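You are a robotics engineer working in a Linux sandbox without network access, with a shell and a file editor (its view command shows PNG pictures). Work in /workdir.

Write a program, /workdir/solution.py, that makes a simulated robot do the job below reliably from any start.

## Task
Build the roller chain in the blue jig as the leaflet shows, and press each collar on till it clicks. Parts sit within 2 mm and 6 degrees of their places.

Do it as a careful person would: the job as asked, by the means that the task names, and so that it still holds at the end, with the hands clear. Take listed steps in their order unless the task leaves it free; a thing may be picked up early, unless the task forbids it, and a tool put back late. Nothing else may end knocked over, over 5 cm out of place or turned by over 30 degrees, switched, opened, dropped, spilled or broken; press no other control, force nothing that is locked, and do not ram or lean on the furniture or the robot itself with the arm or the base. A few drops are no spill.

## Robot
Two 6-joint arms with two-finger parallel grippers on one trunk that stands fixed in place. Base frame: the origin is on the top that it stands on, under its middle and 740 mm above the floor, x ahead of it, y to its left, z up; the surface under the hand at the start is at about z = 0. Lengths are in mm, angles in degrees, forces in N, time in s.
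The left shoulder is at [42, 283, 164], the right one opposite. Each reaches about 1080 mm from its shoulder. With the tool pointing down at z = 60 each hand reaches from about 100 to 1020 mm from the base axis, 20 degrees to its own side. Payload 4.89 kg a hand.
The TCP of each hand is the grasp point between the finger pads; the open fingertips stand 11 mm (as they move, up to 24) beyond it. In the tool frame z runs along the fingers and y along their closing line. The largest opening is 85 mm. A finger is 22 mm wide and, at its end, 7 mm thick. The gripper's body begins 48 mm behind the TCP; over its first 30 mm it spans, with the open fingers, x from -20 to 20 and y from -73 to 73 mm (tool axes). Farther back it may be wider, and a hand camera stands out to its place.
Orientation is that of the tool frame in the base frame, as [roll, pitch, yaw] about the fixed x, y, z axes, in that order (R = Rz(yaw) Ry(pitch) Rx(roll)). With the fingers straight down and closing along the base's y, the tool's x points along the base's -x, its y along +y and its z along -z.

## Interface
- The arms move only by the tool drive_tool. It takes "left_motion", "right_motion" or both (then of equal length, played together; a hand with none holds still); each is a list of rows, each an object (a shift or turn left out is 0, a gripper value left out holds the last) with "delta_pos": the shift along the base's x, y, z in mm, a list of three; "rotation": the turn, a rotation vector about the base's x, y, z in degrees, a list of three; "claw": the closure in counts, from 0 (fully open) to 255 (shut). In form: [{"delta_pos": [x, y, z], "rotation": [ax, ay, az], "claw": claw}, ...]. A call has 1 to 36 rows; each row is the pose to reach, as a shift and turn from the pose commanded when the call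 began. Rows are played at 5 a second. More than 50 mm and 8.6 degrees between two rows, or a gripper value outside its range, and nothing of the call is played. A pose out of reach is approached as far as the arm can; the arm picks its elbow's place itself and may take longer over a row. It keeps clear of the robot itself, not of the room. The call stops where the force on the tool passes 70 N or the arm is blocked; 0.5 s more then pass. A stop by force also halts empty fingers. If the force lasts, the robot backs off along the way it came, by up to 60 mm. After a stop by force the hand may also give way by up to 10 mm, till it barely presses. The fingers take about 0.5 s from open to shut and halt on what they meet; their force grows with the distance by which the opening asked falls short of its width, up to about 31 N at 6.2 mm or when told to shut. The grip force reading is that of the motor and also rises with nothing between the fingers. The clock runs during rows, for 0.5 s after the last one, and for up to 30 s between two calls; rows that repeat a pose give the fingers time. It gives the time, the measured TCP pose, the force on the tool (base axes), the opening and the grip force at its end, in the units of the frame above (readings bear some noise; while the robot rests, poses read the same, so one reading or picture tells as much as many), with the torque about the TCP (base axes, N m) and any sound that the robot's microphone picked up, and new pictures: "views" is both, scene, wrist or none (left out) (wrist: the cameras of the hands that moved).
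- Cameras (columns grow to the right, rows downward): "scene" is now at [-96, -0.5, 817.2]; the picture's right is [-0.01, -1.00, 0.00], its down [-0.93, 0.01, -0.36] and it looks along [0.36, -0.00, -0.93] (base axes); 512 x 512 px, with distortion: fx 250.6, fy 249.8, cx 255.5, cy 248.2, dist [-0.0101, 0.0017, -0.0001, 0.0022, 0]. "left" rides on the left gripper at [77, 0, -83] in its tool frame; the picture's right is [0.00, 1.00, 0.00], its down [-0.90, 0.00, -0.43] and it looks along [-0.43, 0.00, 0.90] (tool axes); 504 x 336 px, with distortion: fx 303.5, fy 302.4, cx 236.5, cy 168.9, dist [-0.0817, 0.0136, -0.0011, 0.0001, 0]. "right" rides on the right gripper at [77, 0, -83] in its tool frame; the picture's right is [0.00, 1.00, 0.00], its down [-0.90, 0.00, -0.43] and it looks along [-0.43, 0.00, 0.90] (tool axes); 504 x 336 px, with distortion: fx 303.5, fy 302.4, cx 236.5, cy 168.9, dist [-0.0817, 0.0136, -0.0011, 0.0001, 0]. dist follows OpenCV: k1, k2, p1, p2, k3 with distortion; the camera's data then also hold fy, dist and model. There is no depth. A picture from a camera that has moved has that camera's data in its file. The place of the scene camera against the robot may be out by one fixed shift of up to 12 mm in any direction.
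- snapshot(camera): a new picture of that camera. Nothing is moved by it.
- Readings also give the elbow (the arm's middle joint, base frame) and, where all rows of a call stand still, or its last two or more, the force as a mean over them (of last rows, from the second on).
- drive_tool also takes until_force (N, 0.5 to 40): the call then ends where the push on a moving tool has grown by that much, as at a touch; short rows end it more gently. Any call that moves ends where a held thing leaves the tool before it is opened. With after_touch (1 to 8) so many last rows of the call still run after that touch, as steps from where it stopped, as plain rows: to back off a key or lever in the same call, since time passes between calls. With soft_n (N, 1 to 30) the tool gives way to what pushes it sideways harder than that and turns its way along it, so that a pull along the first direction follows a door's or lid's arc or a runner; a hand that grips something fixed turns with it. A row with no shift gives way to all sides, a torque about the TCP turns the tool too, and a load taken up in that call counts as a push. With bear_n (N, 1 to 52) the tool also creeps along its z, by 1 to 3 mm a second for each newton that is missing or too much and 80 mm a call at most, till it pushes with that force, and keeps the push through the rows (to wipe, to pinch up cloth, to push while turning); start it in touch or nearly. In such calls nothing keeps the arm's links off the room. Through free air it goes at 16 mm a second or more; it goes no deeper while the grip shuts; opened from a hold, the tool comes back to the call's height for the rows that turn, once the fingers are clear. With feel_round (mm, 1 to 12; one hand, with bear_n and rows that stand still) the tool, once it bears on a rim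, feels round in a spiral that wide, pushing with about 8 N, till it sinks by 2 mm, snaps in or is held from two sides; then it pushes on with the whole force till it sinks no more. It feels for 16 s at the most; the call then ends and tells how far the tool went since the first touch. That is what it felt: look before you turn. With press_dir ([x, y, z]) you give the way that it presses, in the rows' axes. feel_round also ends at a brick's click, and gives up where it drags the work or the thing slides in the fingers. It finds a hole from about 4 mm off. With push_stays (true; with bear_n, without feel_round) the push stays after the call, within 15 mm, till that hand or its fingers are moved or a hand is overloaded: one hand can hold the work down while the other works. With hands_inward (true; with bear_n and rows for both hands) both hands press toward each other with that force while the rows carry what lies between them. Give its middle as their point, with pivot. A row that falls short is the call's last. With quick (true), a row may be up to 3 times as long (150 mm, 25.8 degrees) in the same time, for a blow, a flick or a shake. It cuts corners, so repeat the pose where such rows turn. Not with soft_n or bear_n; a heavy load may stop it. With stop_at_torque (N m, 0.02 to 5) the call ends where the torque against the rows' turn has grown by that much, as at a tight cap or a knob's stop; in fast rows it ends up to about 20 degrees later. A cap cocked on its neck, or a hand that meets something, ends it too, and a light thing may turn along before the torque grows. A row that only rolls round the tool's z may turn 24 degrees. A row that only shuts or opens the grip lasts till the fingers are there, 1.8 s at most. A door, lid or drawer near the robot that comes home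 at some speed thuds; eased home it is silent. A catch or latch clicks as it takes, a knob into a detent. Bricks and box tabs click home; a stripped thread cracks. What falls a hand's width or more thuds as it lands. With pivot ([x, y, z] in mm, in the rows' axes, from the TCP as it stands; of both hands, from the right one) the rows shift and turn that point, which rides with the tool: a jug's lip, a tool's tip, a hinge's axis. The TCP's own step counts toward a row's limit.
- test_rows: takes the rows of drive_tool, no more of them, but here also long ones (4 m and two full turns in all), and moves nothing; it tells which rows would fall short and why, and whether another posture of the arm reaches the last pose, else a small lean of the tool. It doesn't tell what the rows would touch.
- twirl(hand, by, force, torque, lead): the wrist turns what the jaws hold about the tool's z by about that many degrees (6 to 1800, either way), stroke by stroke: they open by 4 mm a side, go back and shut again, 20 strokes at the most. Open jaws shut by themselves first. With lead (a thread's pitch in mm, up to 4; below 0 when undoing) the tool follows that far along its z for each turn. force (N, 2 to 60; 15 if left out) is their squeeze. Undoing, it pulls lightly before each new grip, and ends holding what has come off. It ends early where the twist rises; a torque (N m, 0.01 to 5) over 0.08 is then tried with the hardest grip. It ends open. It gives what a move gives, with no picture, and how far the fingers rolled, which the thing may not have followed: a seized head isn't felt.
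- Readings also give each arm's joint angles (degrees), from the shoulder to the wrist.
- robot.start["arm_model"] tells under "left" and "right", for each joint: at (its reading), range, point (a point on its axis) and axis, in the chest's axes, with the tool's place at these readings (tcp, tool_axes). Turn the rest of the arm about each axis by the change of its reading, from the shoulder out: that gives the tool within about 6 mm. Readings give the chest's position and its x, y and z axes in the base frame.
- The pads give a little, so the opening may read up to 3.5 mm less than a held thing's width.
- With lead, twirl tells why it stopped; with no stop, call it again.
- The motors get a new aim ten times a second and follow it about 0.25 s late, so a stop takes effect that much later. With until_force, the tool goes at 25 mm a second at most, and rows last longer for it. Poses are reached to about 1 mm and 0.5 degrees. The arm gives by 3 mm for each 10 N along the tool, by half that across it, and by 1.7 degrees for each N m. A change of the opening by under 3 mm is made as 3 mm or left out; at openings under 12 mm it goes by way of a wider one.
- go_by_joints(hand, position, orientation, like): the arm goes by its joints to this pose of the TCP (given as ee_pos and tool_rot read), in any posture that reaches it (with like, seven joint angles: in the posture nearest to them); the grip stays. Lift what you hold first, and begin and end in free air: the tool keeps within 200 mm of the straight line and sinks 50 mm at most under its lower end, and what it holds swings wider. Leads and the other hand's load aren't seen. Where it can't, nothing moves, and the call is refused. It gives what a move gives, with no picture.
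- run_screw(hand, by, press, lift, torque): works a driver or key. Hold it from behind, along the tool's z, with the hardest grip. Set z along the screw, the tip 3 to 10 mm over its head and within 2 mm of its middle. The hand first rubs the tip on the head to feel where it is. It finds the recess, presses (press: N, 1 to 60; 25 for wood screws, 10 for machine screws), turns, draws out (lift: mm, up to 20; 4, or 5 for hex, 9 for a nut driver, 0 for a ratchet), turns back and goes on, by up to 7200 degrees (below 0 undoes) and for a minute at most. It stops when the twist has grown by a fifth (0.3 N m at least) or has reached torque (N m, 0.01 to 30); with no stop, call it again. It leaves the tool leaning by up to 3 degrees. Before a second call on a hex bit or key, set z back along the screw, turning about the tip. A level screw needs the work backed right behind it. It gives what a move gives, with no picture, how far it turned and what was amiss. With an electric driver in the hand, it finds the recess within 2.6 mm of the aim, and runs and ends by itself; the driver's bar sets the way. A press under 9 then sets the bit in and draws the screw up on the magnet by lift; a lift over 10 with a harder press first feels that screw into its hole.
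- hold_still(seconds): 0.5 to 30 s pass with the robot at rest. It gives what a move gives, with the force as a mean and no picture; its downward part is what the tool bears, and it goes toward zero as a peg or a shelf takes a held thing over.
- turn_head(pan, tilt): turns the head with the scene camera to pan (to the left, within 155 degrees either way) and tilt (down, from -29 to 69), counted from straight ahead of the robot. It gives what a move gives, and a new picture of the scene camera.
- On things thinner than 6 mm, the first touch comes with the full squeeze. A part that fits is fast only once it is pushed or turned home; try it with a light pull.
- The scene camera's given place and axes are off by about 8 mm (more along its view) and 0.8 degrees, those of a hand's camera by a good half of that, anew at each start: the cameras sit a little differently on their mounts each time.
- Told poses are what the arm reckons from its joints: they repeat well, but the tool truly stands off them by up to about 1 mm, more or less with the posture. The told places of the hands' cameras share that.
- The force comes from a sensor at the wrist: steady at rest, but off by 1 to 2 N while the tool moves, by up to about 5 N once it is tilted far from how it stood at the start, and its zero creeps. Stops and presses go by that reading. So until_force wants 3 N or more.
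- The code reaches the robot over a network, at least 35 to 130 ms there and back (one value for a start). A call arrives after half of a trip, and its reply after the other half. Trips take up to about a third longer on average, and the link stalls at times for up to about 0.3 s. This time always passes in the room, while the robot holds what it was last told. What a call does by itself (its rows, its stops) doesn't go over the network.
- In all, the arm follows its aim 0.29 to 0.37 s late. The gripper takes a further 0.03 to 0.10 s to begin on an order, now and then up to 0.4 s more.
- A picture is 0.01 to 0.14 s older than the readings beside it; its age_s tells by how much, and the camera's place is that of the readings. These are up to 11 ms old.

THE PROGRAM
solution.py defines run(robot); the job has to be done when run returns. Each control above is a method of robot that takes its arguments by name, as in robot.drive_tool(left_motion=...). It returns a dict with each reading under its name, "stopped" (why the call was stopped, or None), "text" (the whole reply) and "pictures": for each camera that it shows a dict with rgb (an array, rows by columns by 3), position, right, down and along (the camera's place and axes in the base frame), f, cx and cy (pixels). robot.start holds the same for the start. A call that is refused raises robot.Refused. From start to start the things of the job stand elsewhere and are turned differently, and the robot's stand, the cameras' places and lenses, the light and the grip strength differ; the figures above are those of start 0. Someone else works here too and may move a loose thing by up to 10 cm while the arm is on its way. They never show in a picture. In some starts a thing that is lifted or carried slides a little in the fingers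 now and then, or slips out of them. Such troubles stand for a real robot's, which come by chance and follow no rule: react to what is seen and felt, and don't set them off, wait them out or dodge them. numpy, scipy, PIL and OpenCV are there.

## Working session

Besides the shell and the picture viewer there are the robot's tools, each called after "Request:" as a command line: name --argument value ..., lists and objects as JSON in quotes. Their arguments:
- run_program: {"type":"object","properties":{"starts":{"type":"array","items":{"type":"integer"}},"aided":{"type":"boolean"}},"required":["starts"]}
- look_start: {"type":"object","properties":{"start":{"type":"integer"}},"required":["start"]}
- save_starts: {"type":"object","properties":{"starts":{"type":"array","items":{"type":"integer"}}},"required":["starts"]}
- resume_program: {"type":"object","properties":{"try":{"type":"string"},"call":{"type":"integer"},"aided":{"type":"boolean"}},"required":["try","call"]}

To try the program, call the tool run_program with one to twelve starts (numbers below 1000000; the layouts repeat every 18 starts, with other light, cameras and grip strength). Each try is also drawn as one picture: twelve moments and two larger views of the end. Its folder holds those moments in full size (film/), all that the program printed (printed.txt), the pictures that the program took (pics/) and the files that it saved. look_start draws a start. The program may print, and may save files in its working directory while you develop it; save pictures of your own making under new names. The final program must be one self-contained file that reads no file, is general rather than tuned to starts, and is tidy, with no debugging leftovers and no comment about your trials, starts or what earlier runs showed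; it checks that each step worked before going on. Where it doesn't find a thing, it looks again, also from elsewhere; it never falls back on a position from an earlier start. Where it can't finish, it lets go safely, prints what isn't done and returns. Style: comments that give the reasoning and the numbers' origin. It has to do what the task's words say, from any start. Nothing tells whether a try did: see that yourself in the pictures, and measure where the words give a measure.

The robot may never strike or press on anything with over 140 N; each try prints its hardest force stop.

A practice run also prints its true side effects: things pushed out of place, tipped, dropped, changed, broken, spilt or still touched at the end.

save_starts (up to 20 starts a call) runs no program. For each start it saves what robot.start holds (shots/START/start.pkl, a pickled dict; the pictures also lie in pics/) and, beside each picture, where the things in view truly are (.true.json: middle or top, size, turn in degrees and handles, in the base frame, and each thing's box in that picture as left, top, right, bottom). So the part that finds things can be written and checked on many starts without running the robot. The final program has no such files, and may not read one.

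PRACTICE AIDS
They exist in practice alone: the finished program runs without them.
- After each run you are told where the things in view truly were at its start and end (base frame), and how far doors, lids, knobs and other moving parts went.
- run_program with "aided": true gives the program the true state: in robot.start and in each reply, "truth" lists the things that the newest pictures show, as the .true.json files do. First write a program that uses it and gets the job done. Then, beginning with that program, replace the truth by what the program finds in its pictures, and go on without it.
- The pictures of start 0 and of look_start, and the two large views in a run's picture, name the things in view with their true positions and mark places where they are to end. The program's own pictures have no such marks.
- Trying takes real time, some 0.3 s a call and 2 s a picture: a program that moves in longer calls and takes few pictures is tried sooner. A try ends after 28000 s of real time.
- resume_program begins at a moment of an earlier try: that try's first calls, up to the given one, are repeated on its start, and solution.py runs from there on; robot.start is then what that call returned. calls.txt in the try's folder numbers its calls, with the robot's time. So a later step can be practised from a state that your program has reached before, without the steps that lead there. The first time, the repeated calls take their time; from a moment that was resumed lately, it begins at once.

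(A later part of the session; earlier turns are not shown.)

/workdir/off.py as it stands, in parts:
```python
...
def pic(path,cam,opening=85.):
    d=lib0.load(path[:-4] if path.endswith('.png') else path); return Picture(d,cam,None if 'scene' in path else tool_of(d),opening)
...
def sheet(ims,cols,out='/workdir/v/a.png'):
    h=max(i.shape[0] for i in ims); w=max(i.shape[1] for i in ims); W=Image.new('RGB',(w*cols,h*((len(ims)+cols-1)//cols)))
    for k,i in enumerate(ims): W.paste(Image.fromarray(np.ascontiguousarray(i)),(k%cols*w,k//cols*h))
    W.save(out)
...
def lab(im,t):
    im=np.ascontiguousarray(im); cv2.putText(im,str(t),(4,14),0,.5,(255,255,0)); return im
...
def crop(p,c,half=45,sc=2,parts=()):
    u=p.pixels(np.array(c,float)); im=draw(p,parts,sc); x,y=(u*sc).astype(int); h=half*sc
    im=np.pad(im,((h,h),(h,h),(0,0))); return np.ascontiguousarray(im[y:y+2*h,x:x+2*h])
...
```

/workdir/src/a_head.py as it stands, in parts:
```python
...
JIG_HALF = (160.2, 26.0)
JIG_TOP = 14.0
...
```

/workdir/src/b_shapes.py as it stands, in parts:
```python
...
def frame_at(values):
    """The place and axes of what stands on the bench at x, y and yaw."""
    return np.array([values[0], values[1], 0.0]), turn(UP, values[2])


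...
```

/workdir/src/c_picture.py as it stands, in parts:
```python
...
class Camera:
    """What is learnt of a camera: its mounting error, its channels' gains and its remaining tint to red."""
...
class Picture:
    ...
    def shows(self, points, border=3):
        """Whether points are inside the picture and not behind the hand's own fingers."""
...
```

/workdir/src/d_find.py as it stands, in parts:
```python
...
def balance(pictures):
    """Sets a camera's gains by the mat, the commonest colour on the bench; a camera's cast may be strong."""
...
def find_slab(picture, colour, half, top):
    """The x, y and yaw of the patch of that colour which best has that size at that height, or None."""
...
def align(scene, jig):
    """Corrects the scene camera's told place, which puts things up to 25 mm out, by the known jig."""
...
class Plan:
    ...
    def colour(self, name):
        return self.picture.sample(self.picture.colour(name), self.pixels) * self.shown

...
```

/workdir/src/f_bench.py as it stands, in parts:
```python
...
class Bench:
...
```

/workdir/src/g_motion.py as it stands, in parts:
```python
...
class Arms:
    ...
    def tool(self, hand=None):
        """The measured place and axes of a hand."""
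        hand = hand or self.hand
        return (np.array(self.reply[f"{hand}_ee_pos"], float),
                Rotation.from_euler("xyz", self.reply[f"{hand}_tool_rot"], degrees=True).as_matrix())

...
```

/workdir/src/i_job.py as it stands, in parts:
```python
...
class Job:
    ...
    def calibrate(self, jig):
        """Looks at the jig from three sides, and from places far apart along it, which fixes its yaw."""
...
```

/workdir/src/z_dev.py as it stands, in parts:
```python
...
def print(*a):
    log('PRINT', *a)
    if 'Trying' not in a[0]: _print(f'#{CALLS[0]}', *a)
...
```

Request:
run_program --starts '[200,201,202,203,204,205,206,207,208,209,210,211]'

```text
start 200: the program ran to its end; ended at 663 s after 240 calls; force stops 0; side effects: none; picture: runs/047_start200/film.png
truly, at the start (base frame, mm): chain pin middle [413.0, -40.0, 22.0], turned -116.0 degrees; outer plate middle [209.0, -301.0, 18.0], turned -99.0 degrees; chain pin middle [390.0, 24.0, 22.0], turned 27.0 degrees; outer plate middle [252.0, -308.0, 18.0], turned -99.0 degrees; outer plate middle [296.0, -315.0, 18.0], turned -99.0 degrees; roller link middle [120.0, -22.0, 10.0], turned 5.0 degrees; roller link middle [456.0, -293.0, 10.0], turned -169.0 degrees; roller link middle [328.0, -171.0, 10.0], turned 169.0 degrees; collar middle [344.0, 131.0, 5.0], turned -10.0 degrees; collar middle [499.0, 213.0, 5.0], turned 99.0 degrees; leaflet middle [539.0, -40.0, 133.0], turned -90.0 degrees; plate rest middle [230.0, -304.0, 8.0], turned -99.0 degrees; white pin board middle [315.0, 205.0, 9.0], turned -90.0 degrees
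truly, at the end (base frame, mm): outer plate middle [265.0, 10.0, 40.0], turned -90.0 degrees; outer plate middle [265.0, -90.0, 40.0], turned -90.0 degrees; chain pin middle [265.0, 35.0, 32.0], turned 27.0 degrees; outer plate middle [265.0, 10.0, 16.0], turned -90.0 degrees; outer plate middle [265.0, -90.0, 16.0], turned -90.0 degrees; roller link middle [265.0, -40.0, 28.0], turned 90.0 degrees; roller link middle [265.0, 60.0, 28.0], turned -90.0 degrees; roller link middle [265.0, -140.0, 28.0], turned 90.0 degrees; collar middle [265.0, -65.0, 47.0], turned -69.0 degrees; collar middle [265.0, -115.0, 47.0], turned 123.0 degrees; collar middle [265.0, -15.0, 47.0], turned -11.0 degrees; collar middle [265.0, 35.0, 47.0], turned 100.0 degrees
The chain is built, and every collar clicked.

start 201: the program ran to its end; ended at 1188 s after 265 calls; force stops 0; side effects: none; picture: runs/047_start201/film.png
truly, at the start (base frame, mm): chain pin middle [491.0, 52.0, 22.0], turned 0.0 degrees; chain pin middle [387.0, -198.0, 22.0], turned -119.0 degrees; outer plate middle [302.0, -380.0, 18.0], turned -90.0 degrees; outer plate middle [346.0, -380.0, 18.0], turned -90.0 degrees; roller link middle [383.0, -94.0, 10.0], turned -53.0 degrees; roller link middle [177.0, -251.0, 10.0], turned 45.0 degrees; roller link middle [363.0, -5.0, 10.0], turned -1.0 degrees; collar middle [422.0, 175.0, 5.0], turned -50.0 degrees; leaflet middle [564.0, -195.0, 133.0], turned -81.0 degrees; white pin board middle [315.0, 105.0, 9.0], turned -90.0 degrees; sanding pad middle [375.0, 285.0, 13.0]; dish middle [268.0, 290.0, 8.0], turned -90.0 degrees; plate rest middle [280.0, -380.0, 8.0], turned -90.0 degrees
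truly, at the end (base frame, mm): chain pin middle [265.0, -65.0, 32.0], turned -15.0 degrees; outer plate middle [214.0, -380.0, 18.0], turned -90.0 degrees; outer plate middle [258.0, -380.0, 18.0], turned -90.0 degrees; chain pin middle [266.0, -215.0, 32.0], turned -118.0 degrees; outer plate middle [302.0, -380.0, 18.0], turned -90.0 degrees; chain pin middle [265.0, -114.0, 32.0], turned -123.0 degrees; outer plate middle [269.0, -190.0, 52.0], turned -93.0 degrees; roller link middle [383.0, -94.0, 10.0], turned -53.0 degrees; roller link middle [177.0, -251.0, 10.0], turned 45.0 degrees; roller link middle [363.0, -5.0, 10.0], turned -1.0 degrees; collar middle [199.0, -173.0, 5.0], turned 83.0 degrees; collar middle [422.0, 175.0, 5.0], turned -50.0 degrees; collar middle [174.0, -107.0, 5.0], turned 71.0 degrees
Trying again, as the plate isn't on its seat.
Trying again, as the plate isn't where it was.
Trying again, as the plate isn't where it was.
Trying again, as the pin isn't where it was.
Trying again, as the pin isn't where it was.
Trying again, as the pin isn't where it was.
Trying again, as the pin isn't where it was.
Trying again, as the pin isn't where it was.
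Giving up, as no pin was found.
Not done: 1 pin(s) not put in, 4 plate(s) not put in, 3 link(s) not put in, 4 collar(s) not put in.

start 202: the program ran to its end; ended at 651 s after 225 calls; force stops 0; side effects: none; picture: runs/047_start202/film.png
truly, at the start (base frame, mm): chain pin middle [345.0, 269.0, 22.0], turned -55.0 degrees; outer plate middle [158.0, -289.0, 18.0], turned -92.0 degrees; chain pin middle [156.0, 258.0, 22.0], turned 76.0 degrees; outer plate middle [202.0, -290.0, 18.0], turned -92.0 degrees; chain pin middle [481.0, 216.0, 22.0], turned -33.0 degrees; outer plate middle [246.0, -291.0, 18.0], turned -92.0 degrees; outer plate middle [290.0, -293.0, 18.0], turned -92.0 degrees; roller link middle [97.0, -109.0, 10.0], turned 96.0 degrees; roller link middle [370.0, -40.0, 10.0], turned 175.0 degrees; roller link middle [467.0, -382.0, 10.0], turned -70.0 degrees; collar middle [202.0, 170.0, 5.0], turned -153.0 degrees; leaflet middle [572.0, -95.0, 133.0], turned -100.0 degrees; leaflet middle [629.0, 520.0, 133.0], turned -90.0 degrees; sanding pad middle [375.0, 385.0, 13.0]; white pin board middle [315.0, 205.0, 9.0], turned -90.0 degrees; case lid middle [375.0, 505.0, 17.0], turned -90.0 degrees
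truly, at the end (base frame, mm): chain pin middle [265.0, 35.0, 32.0], turned -55.0 degrees; outer plate middle [266.0, 10.0, 40.0], turned -90.0 degrees; chain pin middle [265.0, -15.0, 32.0], turned 61.0 degrees; outer plate middle [265.0, -90.0, 40.0], turned -90.0 degrees; outer plate middle [265.0, 10.0, 16.0], turned -90.0 degrees; chain pin middle [265.0, -65.0, 32.0], turned -75.0 degrees; outer plate middle [265.0, -90.0, 16.0], turned -90.0 degrees; roller link middle [265.0, -140.0, 28.0], turned 90.0 degrees; roller link middle [265.0, -40.0, 28.0], turned 90.0 degrees; roller link middle [265.0, 60.0, 28.0], turned -90.0 degrees; collar middle [265.0, -65.0, 47.0], turned -154.0 degrees; collar middle [265.0, -115.0, 47.0], turned -39.0 degrees; collar middle [265.0, -15.0, 47.0], turned -17.0 degrees; collar middle [265.0, 35.0, 47.0], turned 166.0 degrees
The chain is built, and every collar clicked.

start 203: the program ran to its end; ended at 172 s after 82 calls; force stops 30, the hardest at 123 N; side effects: none; picture: runs/047_start203/film.png
truly, at the start (base frame, mm): outer plate middle [231.0, -399.0, 18.0], turned -100.0 degrees; outer plate middle [275.0, -406.0, 18.0], turned -100.0 degrees; chain pin middle [472.0, 61.0, 22.0], turned -54.0 degrees; outer plate middle [318.0, -414.0, 18.0], turned -100.0 degrees; outer plate middle [361.0, -421.0, 18.0], turned -100.0 degrees; roller link middle [350.0, 11.0, 10.0], turned 154.0 degrees; roller link middle [68.0, -83.0, 10.0], turned -129.0 degrees; roller link middle [373.0, -147.0, 10.0], turned -10.0 degrees; collar middle [269.0, -129.0, 19.0], turned -68.0 degrees; collar middle [263.0, -216.0, 19.0], turned -137.0 degrees; collar middle [334.0, -196.0, 5.0], turned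 -134.0 degrees; leaflet middle [550.0, -198.0, 133.0], turned -88.0 degrees; plate rest middle [296.0, -410.0, 8.0], turned -100.0 degrees; white pin board middle [315.0, 105.0, 9.0], turned -90.0 degrees
truly, at the end (base frame, mm): chain pin middle [202.0, -115.0, 22.0], turned 179.0 degrees; outer plate middle [231.0, -399.0, 18.0], turned -100.0 degrees; chain pin middle [165.0, -142.0, 22.0], turned 142.0 degrees; outer plate middle [275.0, -406.0, 18.0], turned -100.0 degrees; chain pin middle [472.0, 61.0, 22.0], turned -54.0 degrees; outer plate middle [318.0, -414.0, 18.0], turned -100.0 degrees; chain pin middle [197.0, 100.0, 22.0], turned -127.0 degrees; outer plate middle [361.0, -421.0, 18.0], turned -100.0 degrees; roller link middle [350.0, 11.0, 10.0], turned 154.0 degrees; roller link middle [68.0, -83.0, 10.0], turned -129.0 degrees; roller link middle [373.0, -147.0, 10.0], turned -10.0 degrees; collar middle [269.0, -129.0, 19.0], turned -68.0 degrees; collar middle [263.0, -216.0, 19.0], turned -137.0 degrees; collar middle [344.0, 176.0, 5.0], turned 141.0 degrees; collar middle [334.0, -196.0, 5.0], turned -134.0 degrees
d pose is now the measured one.
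Trying again, as stopped in row 2 (right hand): the force on the tool passed its limit at 80 N (the readings are from after the stop); the commanded pose is now the measured one.
Trying again, as stopped in row 2 (right hand): the force on the tool passed its limit at 70 N (the readings are from after the stop); the commanded pose is now the measured one.
Trying again, as stopped in row 2 (right hand): the force on the tool passed its limit at 70 N (the readings are from after the stop); the commanded pose is now the measured one.
Trying again, as stopped in row 3 (right hand): the force on the tool passed its limit at 76 N (the readings are from after the stop); the commanded pose is now the measured one.
Trying again, as stopped in row 3 (right hand): the force on the tool passed its limit at 75 N (the readings are from after the stop); the commanded pose is now the measured one.
Trying again, as stopped in row 2 (right hand): the force on the tool passed its limit at 105 N (the readings are from after the stop); the commanded pose is now the measured one.
Trying again, as stopped in row 3 (right hand): the force on the tool passed its limit at 77 N (the readings are from after the stop); the commanded pose is now the measured one.
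Trying again, as stopped in row 3 (right hand): the force on the tool passed its limit at 74 N (the readings are from after the stop); the commanded pose is now the measured one.
Trying again, as stopped in row 2 (right hand): the force on the tool passed its limit at 70 N (the readings are from after the stop); the commanded pose is now the measured one.
Trying again, as stopped in row 3 (right hand): the force on the tool passed its limit at 70 N (the readings are from after the stop); the commanded pose is now the measured one.
Trying again, as stopped in row 2 (right hand): the force on the tool passed its limit at 70 N (the readings are from after the stop); the commanded pose is now the measured one.
Trying again, as stopped in row 2 (right hand): the force on the tool passed its limit at 72 N (the readings are from after the stop); the commanded pose is now the measured one.
Trying again, as stopped in row 2 (right hand): the force on the tool passed its limit at 73 N (the readings are from after the stop); the commanded pose is now the measured one.
Giving up, as a pin couldn't be put in.
Not done: 4 pin(s) not put in, 4 plate(s) not put in, 3 link(s) not put in, 4 collar(s) not put in.

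start 204: the program ran to its end; ended at 639 s after 233 calls; force stops 0; side effects: none; picture: runs/047_start204/film.png
truly, at the start (base frame, mm): chain pin middle [355.0, -145.0, 22.0], turned -35.0 degrees; chain pin middle [330.0, -109.0, 22.0], turned -53.0 degrees; outer plate middle [229.0, -350.0, 18.0], turned -94.0 degrees; chain pin middle [367.0, -75.0, 22.0], turned -49.0 degrees; outer plate middle [273.0, -353.0, 18.0], turned -94.0 degrees; chain pin middle [151.0, 187.0, 22.0], turned -165.0 degrees; outer plate middle [317.0, -357.0, 18.0], turned -94.0 degrees; roller link middle [369.0, -6.0, 10.0], turned -84.0 degrees; roller link middle [383.0, -242.0, 10.0], turned 94.0 degrees; roller link middle [316.0, -241.0, 10.0], turned -107.0 degrees; collar middle [463.0, 210.0, 5.0], turned 70.0 degrees; leaflet middle [576.0, -107.0, 133.0], turned -76.0 degrees; plate rest middle [251.0, -352.0, 8.0], turned -94.0 degrees; white pin board middle [315.0, 155.0, 9.0], turned -90.0 degrees; sanding pad middle [375.0, 335.0, 13.0]; leaflet middle [629.0, 470.0, 133.0], turned -90.0 degrees
truly, at the end (base frame, mm): chain pin middle [265.0, -115.0, 32.0], turned -35.0 degrees; outer plate middle [266.0, -40.0, 40.0], turned -90.0 degrees; outer plate middle [265.0, -140.0, 40.0], turned -90.0 degrees; chain pin middle [265.0, -65.0, 32.0], turned -51.0 degrees; outer plate middle [265.0, -40.0, 16.0], turned -90.0 degrees; chain pin middle [265.0, -15.0, 32.0], turned -167.0 degrees; outer plate middle [265.0, -140.0, 16.0], turned -90.0 degrees; roller link middle [265.0, -90.0, 28.0], turned -90.0 degrees; roller link middle [265.0, -190.0, 28.0], turned 90.0 degrees; roller link middle [265.0, 10.0, 28.0], turned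 -90.0 degrees; collar middle [265.0, -65.0, 47.0], turned 71.0 degrees; collar middle [265.0, -115.0, 47.0], turned 51.0 degrees
The chain is built, and every collar clicked.

start 205: the program ran to its end; ended at 662 s after 229 calls; force stops 0; side effects: none; picture: runs/047_start205/film.png
truly, at the start (base frame, mm): chain pin middle [303.0, 261.0, 22.0], turned 12.0 degrees; outer plate middle [350.0, -298.0, 18.0], turned -72.0 degrees; chain pin middle [181.0, 139.0, 22.0], turned -96.0 degrees; outer plate middle [392.0, -285.0, 18.0], turned -72.0 degrees; chain pin middle [370.0, -83.0, 22.0], turned 165.0 degrees; outer plate middle [434.0, -271.0, 18.0], turned -72.0 degrees; chain pin middle [191.0, 268.0, 22.0], turned 35.0 degrees; outer plate middle [475.0, -257.0, 18.0], turned -72.0 degrees; roller link middle [100.0, 49.0, 10.0], turned -7.0 degrees; roller link middle [361.0, 89.0, 10.0], turned -170.0 degrees; roller link middle [164.0, -32.0, 10.0], turned -41.0 degrees; collar middle [358.0, 192.0, 17.0], turned 38.0 degrees; collar middle [421.0, 255.0, 5.0], turned -148.0 degrees; collar middle [326.0, -83.0, 5.0], turned -161.0 degrees; collar middle [192.0, -137.0, 5.0], turned -146.0 degrees; leaflet middle [568.0, 37.0, 133.0], turned -90.0 degrees
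truly, at the end (base frame, mm): chain pin middle [265.0, 35.0, 32.0], turned 13.0 degrees; outer plate middle [265.0, -90.0, 40.0], turned -90.0 degrees; chain pin middle [265.0, -65.0, 32.0], turned -96.0 degrees; outer plate middle [265.0, 10.0, 16.0], turned -90.0 degrees; chain pin middle [265.0, -115.0, 32.0], turned 165.0 degrees; outer plate middle [266.0, -90.0, 16.0], turned -90.0 degrees; chain pin middle [265.0, -15.0, 32.0], turned 34.0 degrees; outer plate middle [266.0, 10.0, 40.0], turned -90.0 degrees; roller link middle [265.0, 60.0, 28.0], turned -89.0 degrees; roller link middle [265.0, -140.0, 28.0], turned -91.0 degrees; roller link middle [265.0, -40.0, 28.0], turned -90.0 degrees; collar middle [265.0, 35.0, 47.0], turned 13.0 degrees; collar middle [265.0, -15.0, 47.0], turned -148.0 degrees; collar middle [265.0, -65.0, 47.0], turned -175.0 degrees; collar middle [265.0, -115.0, 47.0], turned -146.0 degrees
Trying again, as the collar isn't on its seat.
The chain is built, and every collar clicked.

start 206: the program ran to its end; ended at 179 s after 82 calls; force stops 28, the hardest at 110 N; side effects: none; picture: runs/047_start206/film.png
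truly, at the start (base frame, mm): outer plate middle [246.0, -360.0, 18.0], turned -63.0 degrees; outer plate middle [285.0, -340.0, 18.0], turned -63.0 degrees; outer plate middle [324.0, -320.0, 18.0], turned -63.0 degrees; outer plate middle [363.0, -300.0, 18.0], turned -63.0 degrees; roller link middle [501.0, 233.0, 10.0], turned 77.0 degrees; roller link middle [365.0, -39.0, 10.0], turned 79.0 degrees; roller link middle [187.0, 0.0, 10.0], turned -112.0 degrees; leaflet middle [585.0, -53.0, 133.0], turned -86.0 degrees; leaflet middle [629.0, 520.0, 133.0], turned -90.0 degrees; sanding pad middle [375.0, 385.0, 13.0]; white pin board middle [315.0, 205.0, 9.0], turned -90.0 degrees; case lid middle [375.0, 505.0, 17.0], turned -90.0 degrees; plate rest middle [305.0, -330.0, 8.0], turned -63.0 degrees; dish middle [268.0, 390.0, 8.0], turned -90.0 degrees
truly, at the end (base frame, mm): chain pin middle [183.0, -94.0, 22.0], turned 82.0 degrees; outer plate middle [246.0, -360.0, 18.0], turned -63.0 degrees; outer plate middle [285.0, -340.0, 18.0], turned -63.0 degrees; chain pin middle [388.0, 109.0, 22.0], turned -142.0 degrees; outer plate middle [324.0, -320.0, 18.0], turned -63.0 degrees; chain pin middle [405.0, 268.0, 22.0], turned 86.0 degrees; outer plate middle [363.0, -300.0, 18.0], turned -63.0 degrees; roller link middle [501.0, 233.0, 10.0], turned 77.0 degrees; roller link middle [365.0, -39.0, 10.0], turned 79.0 degrees; roller link middle [187.0, 0.0, 10.0], turned -112.0 degrees; collar middle [394.0, 61.0, 5.0], turned 128.0 degrees; collar middle [193.0, 79.0, 5.0], turned 7.0 degrees; collar middle [279.0, 237.0, 17.0], turned -3.0 degrees
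pose is now the measured one.
Trying again, as stopped in row 2 (right hand): the force on the tool passed its limit at 72 N (the readings are from after the stop); the commanded pose is now the measured one.
Trying again, as stopped in row 2 (right hand): the force on the tool passed its limit at 74 N (the readings are from after the stop); the commanded pose is now the measured one.
Trying again, as stopped in row 2 (right hand): the force on the tool passed its limit at 101 N (the readings are from after the stop); the commanded pose is now the measured one.
Trying again, as stopped in row 2 (right hand): the force on the tool passed its limit at 70 N (the readings are from after the stop); the commanded pose is now the measured one.
Trying again, as stopped in row 2 (right hand): the force on the tool passed its limit at 70 N (the readings are from after the stop); the commanded pose is now the measured one.
Trying again, as stopped in row 2 (right hand): the force on the tool passed its limit at 89 N (the readings are from after the stop); the commanded pose is now the measured one.
Trying again, as stopped in row 2 (right hand): the force on the tool passed its limit at 74 N (the readings are from after the stop); the commanded pose is now the measured one.
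Trying again, as stopped in row 3 (right hand): the force on the tool passed its limit at 84 N (the readings are from after the stop); the commanded pose is now the measured one.
Trying again, as stopped in row 2 (right hand): the force on the tool passed its limit at 100 N (the readings are from after the stop); the commanded pose is now the measured one.
Trying again, as stopped in row 2 (right hand): the force on the tool passed its limit at 71 N (the readings are from after the stop); the commanded pose is now the measured one.
Trying again, as stopped in row 2 (right hand): the force on the tool passed its limit at 97 N (the readings are from after the stop); the commanded pose is now the measured one.
Trying again, as stopped in row 2 (right hand): the force on the tool passed its limit at 110 N (the readings are from after the stop); the commanded pose is now the measured one.
Trying again, as stopped in row 3 (right hand): the force on the tool passed its limit at 83 N (the readings are from after the stop); the commanded pose is now the measured one.
Giving up, as a pin couldn't be put in.
Not done: 4 pin(s) not put in, 4 plate(s) not put in, 3 link(s) not put in, 4 collar(s) not put in.

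start 207: the program ran to its end; ended at 639 s after 230 calls; force stops 1, the hardest at 70 N; side effects: none; picture: runs/047_start207/film.png
truly, at the start (base frame, mm): chain pin middle [211.0, 166.0, 22.0], turned 79.0 degrees; outer plate middle [259.0, -285.0, 18.0], turned -90.0 degrees; chain pin middle [310.0, -119.0, 22.0], turned -23.0 degrees; outer plate middle [303.0, -285.0, 18.0], turned -90.0 degrees; chain pin middle [180.0, 240.0, 22.0], turned -14.0 degrees; outer plate middle [347.0, -285.0, 18.0], turned -90.0 degrees; chain pin middle [391.0, 4.0, 22.0], turned -159.0 degrees; outer plate middle [391.0, -285.0, 18.0], turned -90.0 degrees; roller link middle [366.0, -157.0, 10.0], turned 1.0 degrees; roller link middle [298.0, -398.0, 10.0], turned 145.0 degrees; roller link middle [189.0, -285.0, 10.0], turned 51.0 degrees; collar middle [271.0, -84.0, 19.0], turned -73.0 degrees; plate rest middle [325.0, -285.0, 8.0], turned -90.0 degrees; leaflet middle [570.0, -87.0, 133.0], turned -79.0 degrees; white pin board middle [315.0, 205.0, 9.0], turned -90.0 degrees
truly, at the end (base frame, mm): outer plate middle [265.0, -90.0, 40.0], turned -90.0 degrees; chain pin middle [265.0, 35.0, 32.0], turned -23.0 degrees; outer plate middle [265.0, 10.0, 40.0], turned -90.0 degrees; outer plate middle [265.0, -90.0, 16.0], turned -90.0 degrees; outer plate middle [265.0, 10.0, 16.0], turned -90.0 degrees; roller link middle [265.0, -140.0, 28.0], turned 90.0 degrees; roller link middle [265.0, -40.0, 28.0], turned 90.0 degrees; roller link middle [265.0, 60.0, 28.0], turned 90.0 degrees; collar middle [265.0, -65.0, 47.0], turned 45.0 degrees; collar middle [265.0, -115.0, 47.0], turned -73.0 degrees; collar middle [265.0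, 35.0, 47.0], turned 88.0 degrees; collar middle [265.0, -15.0, 47.0], turned 78.0 degrees
Trying again, as stopped in row 2 (right hand): the force on the tool passed its limit at 70 N (the readings are from after the stop); the commanded pose is now the measured one.
The chain is built, and every collar clicked.

start 208: the program ran to its end; ended at 662 s after 230 calls; force stops 0; side effects: none; picture: runs/047_start208/film.png
truly, at the start (base frame, mm): chain pin middle [372.0, -32.0, 22.0], turned -43.0 degrees; chain pin middle [324.0, -76.0, 22.0], turned -143.0 degrees; chain pin middle [170.0, 192.0, 22.0], turned -96.0 degrees; outer plate middle [310.0, -405.0, 18.0], turned -75.0 degrees; outer plate middle [353.0, -393.0, 18.0], turned -75.0 degrees; roller link middle [328.0, -162.0, 10.0], turned 78.0 degrees; roller link middle [79.0, -89.0, 10.0], turned -139.0 degrees; roller link middle [402.0, -226.0, 10.0], turned 121.0 degrees; collar middle [393.0, -94.0, 5.0], turned -178.0 degrees; collar middle [255.0, -159.0, 19.0], turned 96.0 degrees; collar middle [258.0, -239.0, 19.0], turned 70.0 degrees; leaflet middle [586.0, -139.0, 133.0], turned -88.0 degrees; plate rest middle [289.0, -410.0, 8.0], turned -75.0 degrees; white pin board middle [315.0, 105.0, 9.0], turned -90.0 degrees
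truly, at the end (base frame, mm): chain pin middle [265.0, -165.0, 32.0], turned -43.0 degrees; outer plate middle [266.0, -90.0, 40.0], turned -90.0 degrees; chain pin middle [265.0, -215.0, 32.0], turned -145.0 degrees; outer plate middle [265.0, -190.0, 40.0], turned -90.0 degrees; chain pin middle [266.0, -65.0, 32.0], turned -96.0 degrees; outer plate middle [265.0, -90.0, 16.0], turned -90.0 degrees; chain pin middle [265.0, -115.0, 32.0], turned -31.0 degrees; outer plate middle [265.0, -190.0, 16.0], turned -90.0 degrees; roller link middle [265.0, -140.0, 28.0], turned 90.0 degrees; roller link middle [265.0, -40.0, 28.0], turned -89.0 degrees; roller link middle [265.0, -240.0, 28.0], turned 90.0 degrees; collar middle [266.0, -65.0, 47.0], turned 11.0 degrees; collar middle [265.0, -165.0, 47.0], turned -178.0 degrees; collar middle [265.0, -215.0, 47.0], turned 97.0 degrees; collar middle [265.0, -115.0, 47.0], turned 47.0 degrees
Trying again, as the part slipped out of the fingers.
The chain is built, and every collar clicked.

start 209: the program ran to its end; ended at 865 s after 297 calls; force stops 0; side effects: none; picture: runs/047_start209/film.png
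truly, at the start (base frame, mm): chain pin middle [317.0, -145.0, 22.0], turned -41.0 degrees; outer plate middle [244.0, -561.0, 18.0], turned -71.0 degrees; chain pin middle [93.0, -43.0, 22.0], turned 105.0 degrees; outer plate middle [286.0, -546.0, 18.0], turned -71.0 degrees; chain pin middle [154.0, -18.0, 22.0], turned 12.0 degrees; outer plate middle [327.0, -532.0, 18.0], turned -71.0 degrees; chain pin middle [498.0, 12.0, 22.0], turned 93.0 degrees; outer plate middle [369.0, -517.0, 18.0], turned -71.0 degrees; roller link middle [365.0, -224.0, 10.0], turned -161.0 degrees; roller link middle [44.0, -132.0, 10.0], turned -142.0 degrees; roller link middle [170.0, -356.0, 10.0], turned -90.0 degrees; collar middle [174.0, -211.0, 5.0], turned 110.0 degrees; leaflet middle [556.0, -291.0, 133.0], turned -86.0 degrees; plate rest middle [306.0, -539.0, 8.0], turned -71.0 degrees; white pin board middle [315.0, 5.0, 9.0], turned -90.0 degrees; sanding pad middle [375.0, 185.0, 13.0]
truly, at the end (base frame, mm): chain pin middle [265.0, -265.0, 32.0], turned -41.0 degrees; outer plate middle [266.0, -190.0, 40.0], turned -90.0 degrees; chain pin middle [266.0, -165.0, 32.0], turned 105.0 degrees; outer plate middle [266.0, -290.0, 40.0], turned -90.0 degrees; outer plate middle [265.0, -290.0, 16.0], turned -90.0 degrees; chain pin middle [265.0, -215.0, 32.0], turned 93.0 degrees; outer plate middle [265.0, -190.0, 16.0], turned -90.0 degrees; roller link middle [265.0, -340.0, 28.0], turned -91.0 degrees; roller link middle [266.0, -240.0, 28.0], turned -90.0 degrees; roller link middle [266.0, -140.0, 28.0], turned -90.0 degrees; collar middle [266.0, -165.0, 47.0], turned -43.0 degrees; collar middle [266.0, -315.0, 47.0], turned 137.0 degrees; collar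 middle [265.0, -215.0, 47.0], turned 109.0 degrees
The chain is built, and every collar clicked.

start 210: the program ran to its end; ended at 638 s after 233 calls; force stops 0; side effects: none; picture: runs/047_start210/film.png
truly, at the start (base frame, mm): chain pin middle [322.0, -120.0, 22.0], turned -129.0 degrees; chain pin middle [415.0, 125.0, 22.0], turned -79.0 degrees; outer plate middle [207.0, -303.0, 18.0], turned -100.0 degrees; chain pin middle [263.0, 78.0, 22.0], turned 54.0 degrees; outer plate middle [251.0, -310.0, 18.0], turned -100.0 degrees; outer plate middle [294.0, -317.0, 18.0], turned -100.0 degrees; roller link middle [162.0, -25.0, 10.0], turned 16.0 degrees; roller link middle [392.0, -188.0, 10.0], turned 98.0 degrees; roller link middle [198.0, 62.0, 10.0], turned -173.0 degrees; collar middle [210.0, -128.0, 5.0], turned -167.0 degrees; collar middle [170.0, -93.0, 5.0], turned 66.0 degrees; collar middle [196.0, -217.0, 5.0], turned -89.0 degrees; collar middle [377.0, -92.0, 5.0], turned -106.0 degrees; leaflet middle [575.0, -91.0, 133.0], turned -85.0 degrees; white pin board middle [315.0, 155.0, 9.0], turned -90.0 degrees; plate rest middle [229.0, -306.0, 8.0], turned -100.0 degrees
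truly, at the end (base frame, mm): chain pin middle [265.0, -115.0, 32.0], turned -129.0 degrees; outer plate middle [265.0, -40.0, 40.0], turned -90.0 degrees; chain pin middle [265.0, -65.0, 32.0], turned -79.0 degrees; outer plate middle [265.0, -40.0, 16.0], turned -90.0 degrees; chain pin middle [265.0, -15.0, 32.0], turned 55.0 degrees; outer plate middle [265.0, -140.0, 16.0], turned -90.0 degrees; chain pin middle [265.0, -165.0, 32.0], turned 22.0 degrees; outer plate middle [265.0, -141.0, 40.0], turned -90.0 degrees; roller link middle [265.0, 10.0, 28.0], turned 90.0 degrees; roller link middle [265.0, -91.0, 28.0], turned 90.0 degrees; roller link middle [265.0, -190.0, 28.0], turned -90.0 degrees; collar middle [265.0, -15.0, 47.0], turned -152.0 degrees; collar middle [265.0, -165.0, 47.0], turned 66.0 degrees; collar middle [265.0, -115.0, 47.0], turned -89.0 degrees; collar middle [265.0, -65.0, 47.0], turned -106.0 degrees
The chain is built, and every collar clicked.

start 211: the program ran to its end; ended at 820 s after 264 calls; force stops 0; side effects: none; picture: runs/047_start211/film.png
truly, at the start (base frame, mm): chain pin middle [252.0, 275.0, 22.0], turned -16.0 degrees; outer plate middle [209.0, -299.0, 18.0], turned -76.0 degrees; outer plate middle [251.0, -288.0, 18.0], turned -76.0 degrees; chain pin middle [402.0, 198.0, 22.0], turned -9.0 degrees; outer plate middle [294.0, -277.0, 18.0], turned -76.0 degrees; chain pin middle [46.0, 235.0, 22.0], turned -53.0 degrees; outer plate middle [336.0, -266.0, 18.0], turned -76.0 degrees; roller link middle [138.0, -29.0, 10.0], turned 177.0 degrees; roller link middle [339.0, -60.0, 10.0], turned -30.0 degrees; roller link middle [109.0, -119.0, 10.0], turned 166.0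 degrees; leaflet middle [579.0, 520.0, 133.0], turned -90.0 degrees; leaflet middle [512.0, -124.0, 133.0], turned -88.0 degrees; sanding pad middle [325.0, 385.0, 13.0]; sample case middle [305.0, 645.0, 10.0], turned -90.0 degrees
truly, at the end (base frame, mm): chain pin middle [216.0, 35.0, 32.0], turned -15.0 degrees; outer plate middle [216.0, 10.0, 40.0], turned -90.0 degrees; outer plate middle [215.0, -90.0, 40.0], turned -90.0 degrees; outer plate middle [215.0, -90.0, 16.0], turned -90.0 degrees; outer plate middle [215.0, 10.0, 16.0], turned -90.0 degrees; roller link middle [215.0, 60.0, 28.0], turned 90.0 degrees; roller link middle [216.0, -40.0, 28.0], turned -90.0 degrees; roller link middle [215.0, -140.0, 28.0], turned 90.0 degrees; collar middle [216.0, 34.0, 47.0], turned 18.0 degrees; collar middle [216.0, -15.0, 47.0], turned 7.0 degrees; collar middle [215.0, -65.0, 47.0], turned 168.0 degrees; collar middle [215.0, -115.0, 47.0], turned -18.0 degrees
Trying again, as the part slipped out of the fingers.
Trying again, as the link has slid in the fingers.
Trying again, as the fingers closed to 0 mm, not 17.
Trying again, as the collar isn't where it was.
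The chain is built, and every collar clicked.
```

```bash
cd /workdir; ls runs/047_start203 runs/047_start203/pics | head -40; head -40 runs/047_start203/calls.txt | cut -c1-260; head -5 runs/047_start203/printed.txt; echo; sed -n 15,36p runs/047_start206/calls.txt | cut -c1-260;  head -5 runs/047_start206/printed.txt
```

```text
runs/047_start203:
calls.txt
film
film.png
pics
printed.txt
solution.py

runs/047_start203/pics:
000_left.json
000_left.png
000_right.json
000_right.png
000_scene.json
000_scene.png
004_scene.json
004_scene.png
006_left.json
006_left.png
008_left.json
008_left.png
009_left.json
009_left.png
010_left.json
010_left.png
013_left.json
013_left.png
020_right.json
020_right.png
021_right.json
021_right.png
023_right.json
023_right.png
024_right.json
024_right.png
027_right.json
027_right.png
029_right.json
029_right.png
031_right.json
1 3.3 s drive_tool
2 6.9 s drive_tool
3 7.0 s snapshot
4 10.8 s drive_tool
5 14.7 s drive_tool
6 16.5 s drive_tool
7 18.8 s drive_tool
8 22.3 s drive_tool
9 27.0 s drive_tool
10 28.8 s drive_tool
11 46.1 s drive_tool
12 49.6 s drive_tool
13 53.0 s drive_tool
14 56.3 s drive_tool
15 58.1 s drive_tool
16 60.4 s drive_tool
17 63.9 s drive_tool
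18 68.6 s drive_tool
19 70.4 s drive_tool
20 87.0 s drive_tool
21 91.1 s drive_tool
22 92.3 s drive_tool
23 93.6 s drive_tool
24 94.9 s drive_tool
25 96.1 s drive_tool
26 97.4 s drive_tool
27 98.7 s drive_tool
28 99.9 s drive_tool
29 101.2 s drive_tool
30 102.5 s drive_tool
31 103.7 s drive_tool
32 105.0 s drive_tool
33 106.2 s drive_tool
34 107.5 s drive_tool
35 108.7 s drive_tool
36 110.0 s drive_tool
37 111.5 s drive_tool
38 112.8 s drive_tool
39 114.0 s drive_tool
40 115.3 s drive_tool
Trying again, as stopped in row 5 (right hand): the force on the tool passed its limit at 70 N (the readings are from after the stop); the commanded pose is now the measured one.
Trying again, as stopped in row 2 (right hand): the force on the tool passed its limit at 83 N (the readings are from after the stop); the commanded pose is now the measured one.
Trying again, as stopped in row 2 (right hand): the force on the tool passed its limit at 101 N (the readings are from after the stop); the commanded pose is now the measured one.
Trying again, as stopped in row 2 (right hand): the force on the tool passed its limit at 82 N (the readings are from after the stop); the commanded pose is now the measured one.
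Trying again, as stopped in row 2 (right hand): the force on the tool passed its limit at 116 N (the readings are from after the stop); the commanded pose is now the measured one.

15 58.1 s drive_tool
16 60.5 s drive_tool
17 64.0 s drive_tool
18 68.8 s drive_tool
19 70.7 s drive_tool
20 89.0 s drive_tool
21 90.4 s drive_tool
22 92.6 s drive_tool
23 93.9 s drive_tool
24 96.0 s drive_tool
25 99.6 s drive_tool
26 100.9 s drive_tool
27 102.2 s drive_tool
28 103.6 s drive_tool
29 104.9 s drive_tool
30 106.2 s drive_tool
31 107.6 s drive_tool
32 108.9 s drive_tool
33 110.3 s drive_tool
34 111.6 s drive_tool
35 113.0 s drive_tool
36 114.3 s drive_tool
Trying again, as stopped in row 12 (right hand): the arm was blocked (forearm on something outside); the commanded pose is now the measured one.
Trying again, as stopped in row 3 (right hand): the arm was blocked (forearm on something outside); the commanded pose is now the measured one.
Trying again, as stopped in row 2 (right hand): the force on the tool passed its limit at 78 N (the readings are from after the stop); the commanded pose is now the measured one.
Trying again, as stopped in row 2 (right hand): the force on the tool passed its limit at 93 N (the readings are from after the stop); the commanded pose is now the measured one.
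Trying again, as stopped in row 2 (right hand): the force on the tool passed its limit at 83 N (the readings are from after the stop); the commanded pose is now the measured one.
```

View /workdir/runs/047_start203/film.png

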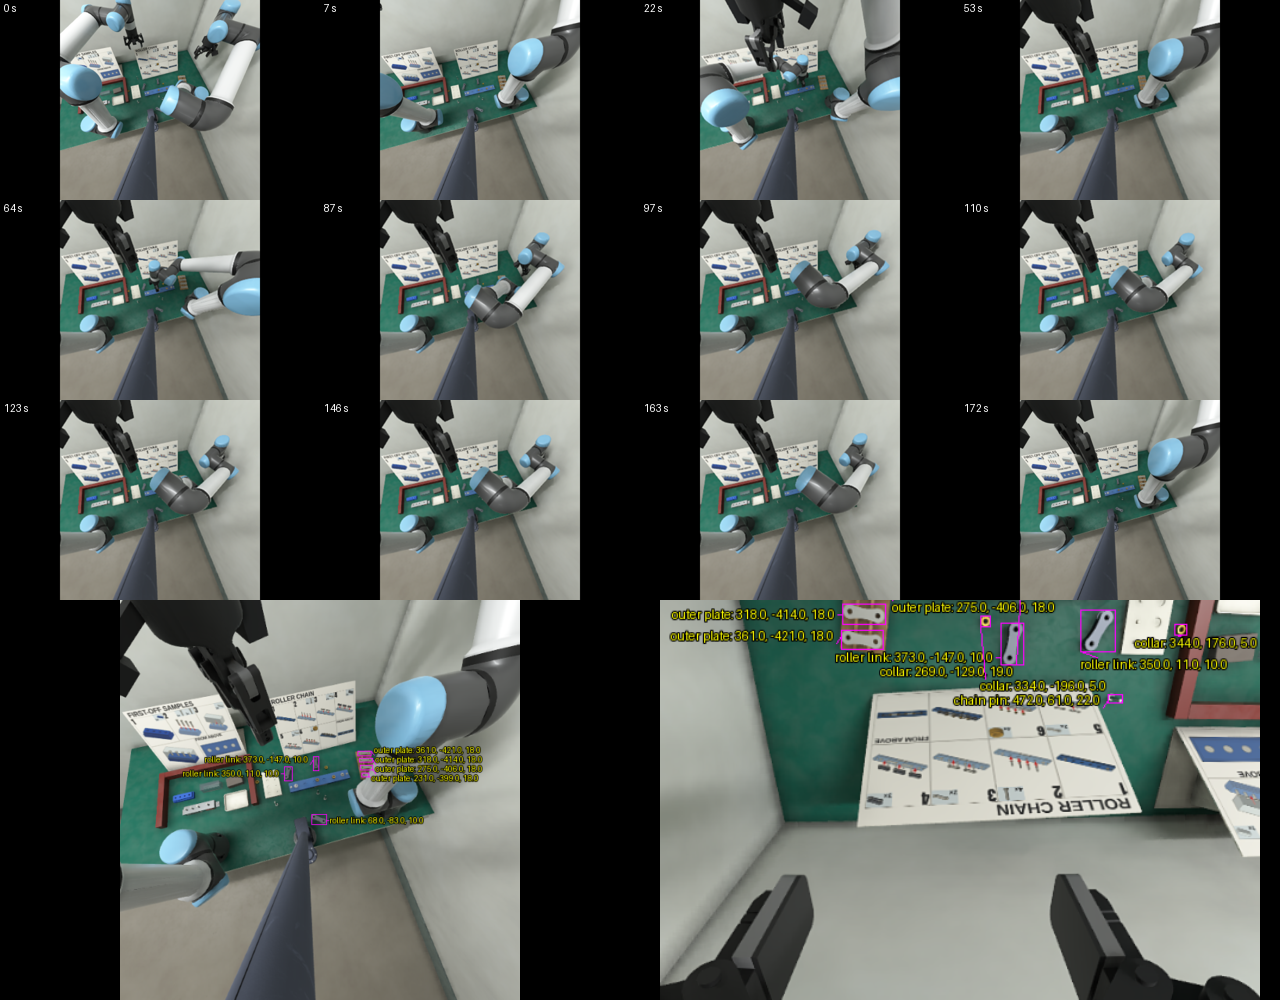

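```bash
cd /workdir && cat > t62.py <<'E'
from off import *
def survey(run):
    P=sorted(glob.glob(f'/workdir/runs/{run}/pics/*.png'))
    sc=[p for p in P if 'scene' in p][1]
    scene=pic(sc,Camera()); balance([scene]); jig=frame_at(find_slab(scene,'blue',JIG_HALF,JIG_TOP))
    b0=Bench(scene,jig)
    cam=Camera(); L=[pic(p,cam) for p in [p for p in P if 'left' in p][1:6]]
    j,ag=calibrate(L,jig); align(scene,j); b=Bench(scene,j)
    return scene,b0,b,j,ag
if __name__=='__main__':
    ims=[]
    for run in sys.argv[1:]:
        scene,b0,b,j,ag=survey(run)
        print(run,j[0].round(1),round(ag,2),'walls',b0.right_wall,b0.back_wall,'->',b.right_wall,b.back_wall,'rel',round(b.right_wall-j[0][1]),scene.camera.gains.round(2))
        im=scene.data['rgb'].copy(); m=scene.colour('mat')>.5
        im2=im.copy(); im2[m]=(255,0,255)
        ims+=[lab(im,run),im2]
    sheet(ims[:8],4)
E
python3 t62.py 047_start203 047_start206 047_start200 047_start201
```

```text
047_start203 [ 265.  -139.4    0. ] 0.89 walls -996.0 872.0 -> -1068.0 928.0 rel -929 [0.95 0.96 0.9 ]
047_start206 [265.5 -40.1   0. ] 0.9 walls -1084.0 784.0 -> -1076.0 784.0 rel -1036 [0.99 0.97 0.81]
047_start200 [264.9 -39.9   0. ] 0.94 walls -548.0 768.0 -> -532.0 736.0 rel -492 [1.55 1.42 1.45]
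047_start201 [ 264.7 -139.8    0. ] 0.98 walls -620.0 736.0 -> -644.0 736.0 rel -504 [1.02 0.99 0.91]
```

View /workdir/v/a.png

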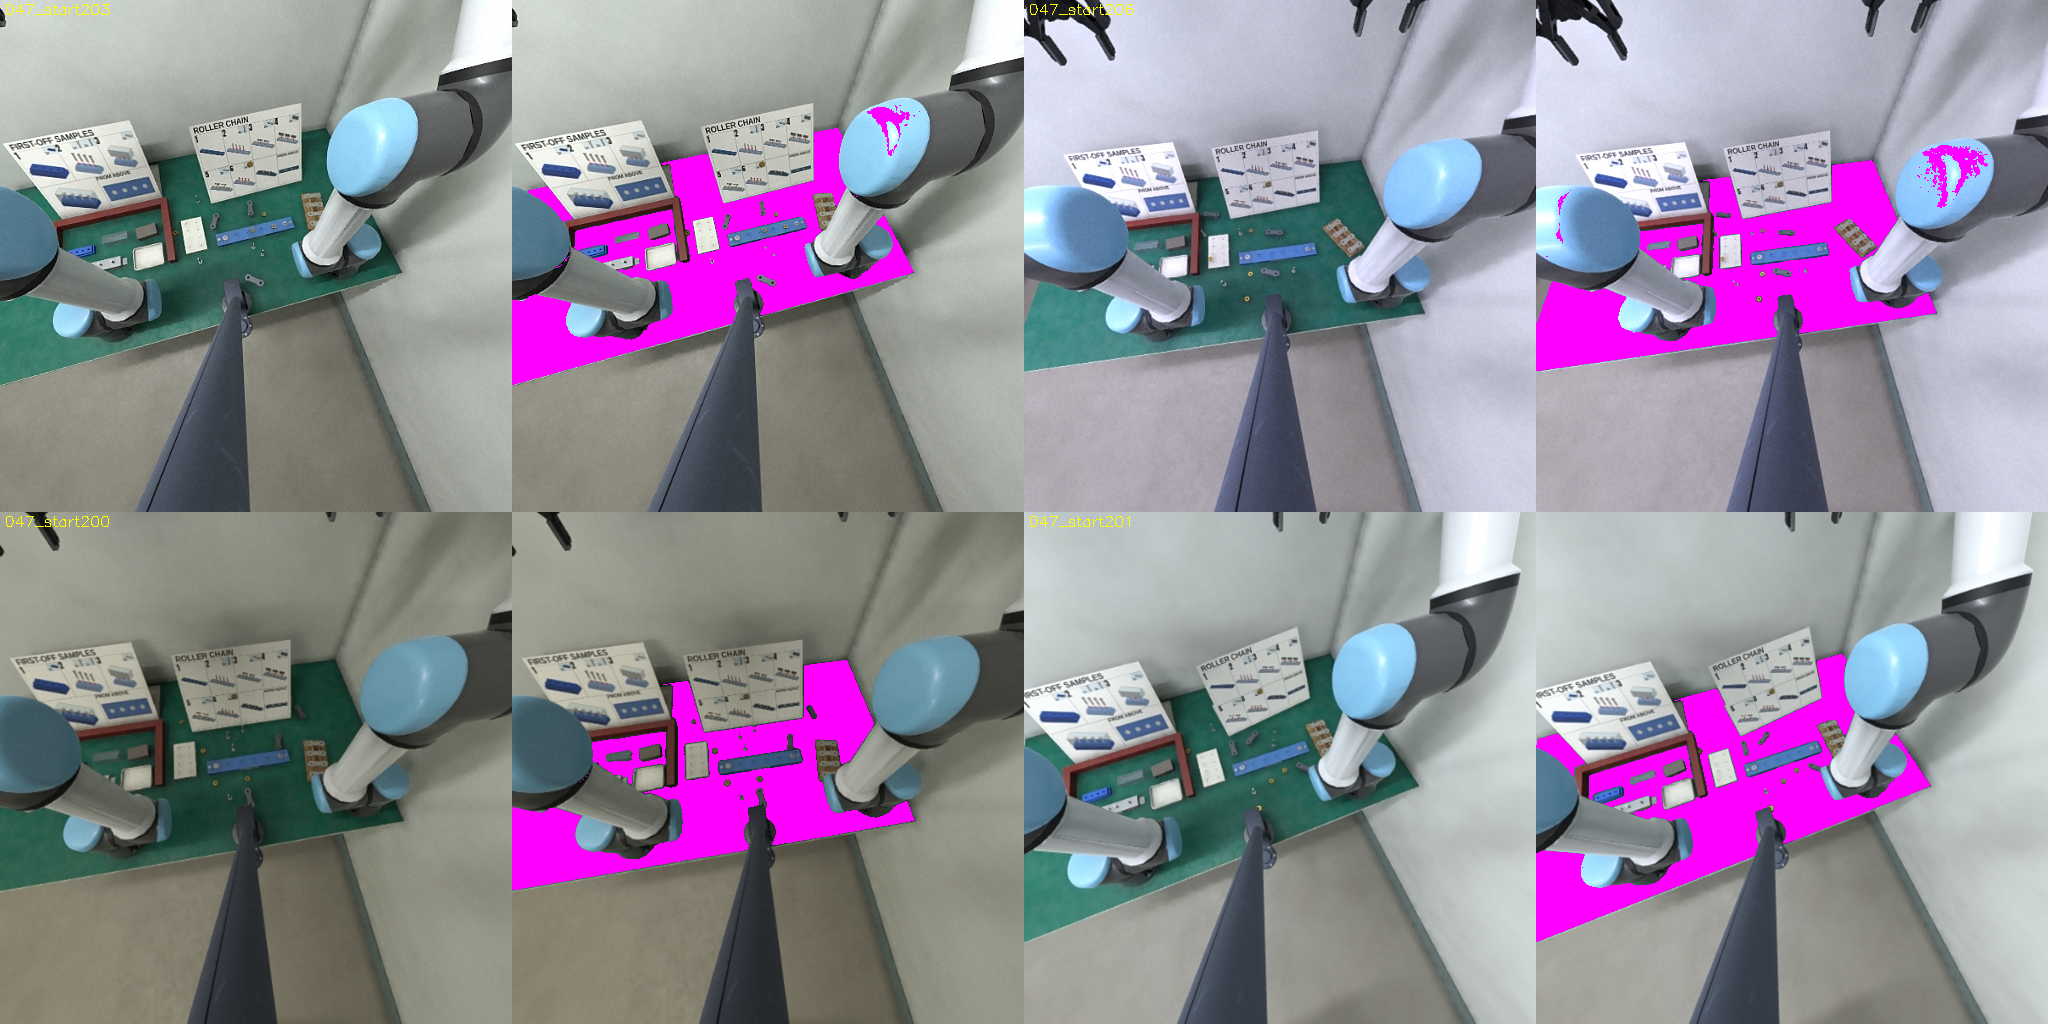

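```bash
cd /workdir && ls runs/047_start201/pics | grep png | tr '\n' ' '; python3 - <<'E'
from off import *
P=sorted(glob.glob('/workdir/runs/047_start201/pics/*.png'))
ims=[]
for f in P:
    if 'scene' in f: continue
    p=pic(f,Camera())
    if int(os.path.basename(f)[:3])>110 and p.shows(np.array([[265,-190,40.]]),20)[0] and len(ims)<15: ims.append(lab(crop(p,(265,-190,35),85,2),os.path.basename(f)[:-4]+str(p.tool[0].round())))
sheet(ims,5)
E
```

```text
000_left.png 000_right.png 000_scene.png 004_scene.png 006_left.png 008_left.png 009_left.png 010_left.png 013_left.png 020_right.png 021_right.png 023_right.png 024_right.png 027_right.png 029_right.png 031_right.png 033_right.png 034_right.png 036_right.png 037_right.png 041_right.png 042_right.png 044_right.png 049_right.png 055_right.png 056_right.png 058_right.png 063_right.png 069_right.png 070_right.png 071_right.png 076_right.png 082_right.png 085_right.png 086_right.png 091_right.png 097_right.png 098_right.png 099_right.png 104_right.png 106_right.png 108_right.png 109_right.png 111_right.png 112_right.png 115_right.png 116_right.png 117_right.png 118_right.png 121_right.png 122_right.png 123_right.png 125_right.png 126_right.png 127_right.png 129_right.png 130_right.png 133_right.png 134_right.png 136_right.png 137_right.png 139_right.png 140_right.png 146_left.png 147_left.png 148_left.png 149_left.png 150_left.png 151_left.png 153_left.png 154_left.png 155_left.png 156_left.png 157_left.png 159_left.png 160_left.png 161_left.png 162_left.png 164_left.png 165_left.png 166_left.png 167_left.png 168_left.png 170_left.png 171_left.png 172_left.png 173_left.png 174_left.png 176_left.png 177_left.png 178_left.png 179_left.png 180_left.png 183_left.png 184_left.png 185_left.png 190_right.png 191_right.png 193_right.png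 194_right.png 195_right.png 196_right.png 198_right.png 199_right.png 200_right.png 201_right.png 202_right.png 204_right.png 206_right.png 207_right.png 209_right.png 210_right.png 211_right.png 212_right.png 214_right.png 219_left.png 220_left.png 221_left.png 223_left.png 224_left.png 225_left.png 226_left.png 227_left.png 228_left.png 229_left.png 231_left.png 232_left.png 233_left.png 234_left.png 239_right.png 241_right.png 242_right.png 243_right.png 244_right.png 245_right.png 246_right.png 252_left.png 253_left.png 254_left.png 256_left.png 257_left.png 258_left.png 259_left.png 260_left.png 262_left.png 263_left.png 265_left.png 267_left.png 269_left.png 270_left.png 271_left.png 272_left.png 274_left.png 275_left.png 276_left.png 281_right.png 283_right.png 284_right.png 285_right.png 287_right.png 288_right.png 289_right.png 290_right.png 291_right.png 292_right.png 294_right.png 296_right.png 298_right.png 299_right.png 300_right.png 301_right.png 302_right.png 303_right.png 304_right.png 305_right.png 306_right.png 307_right.png 309_right.png 310_right.png 311_right.png 312_right.png 313_right.png 315_right.png 
```

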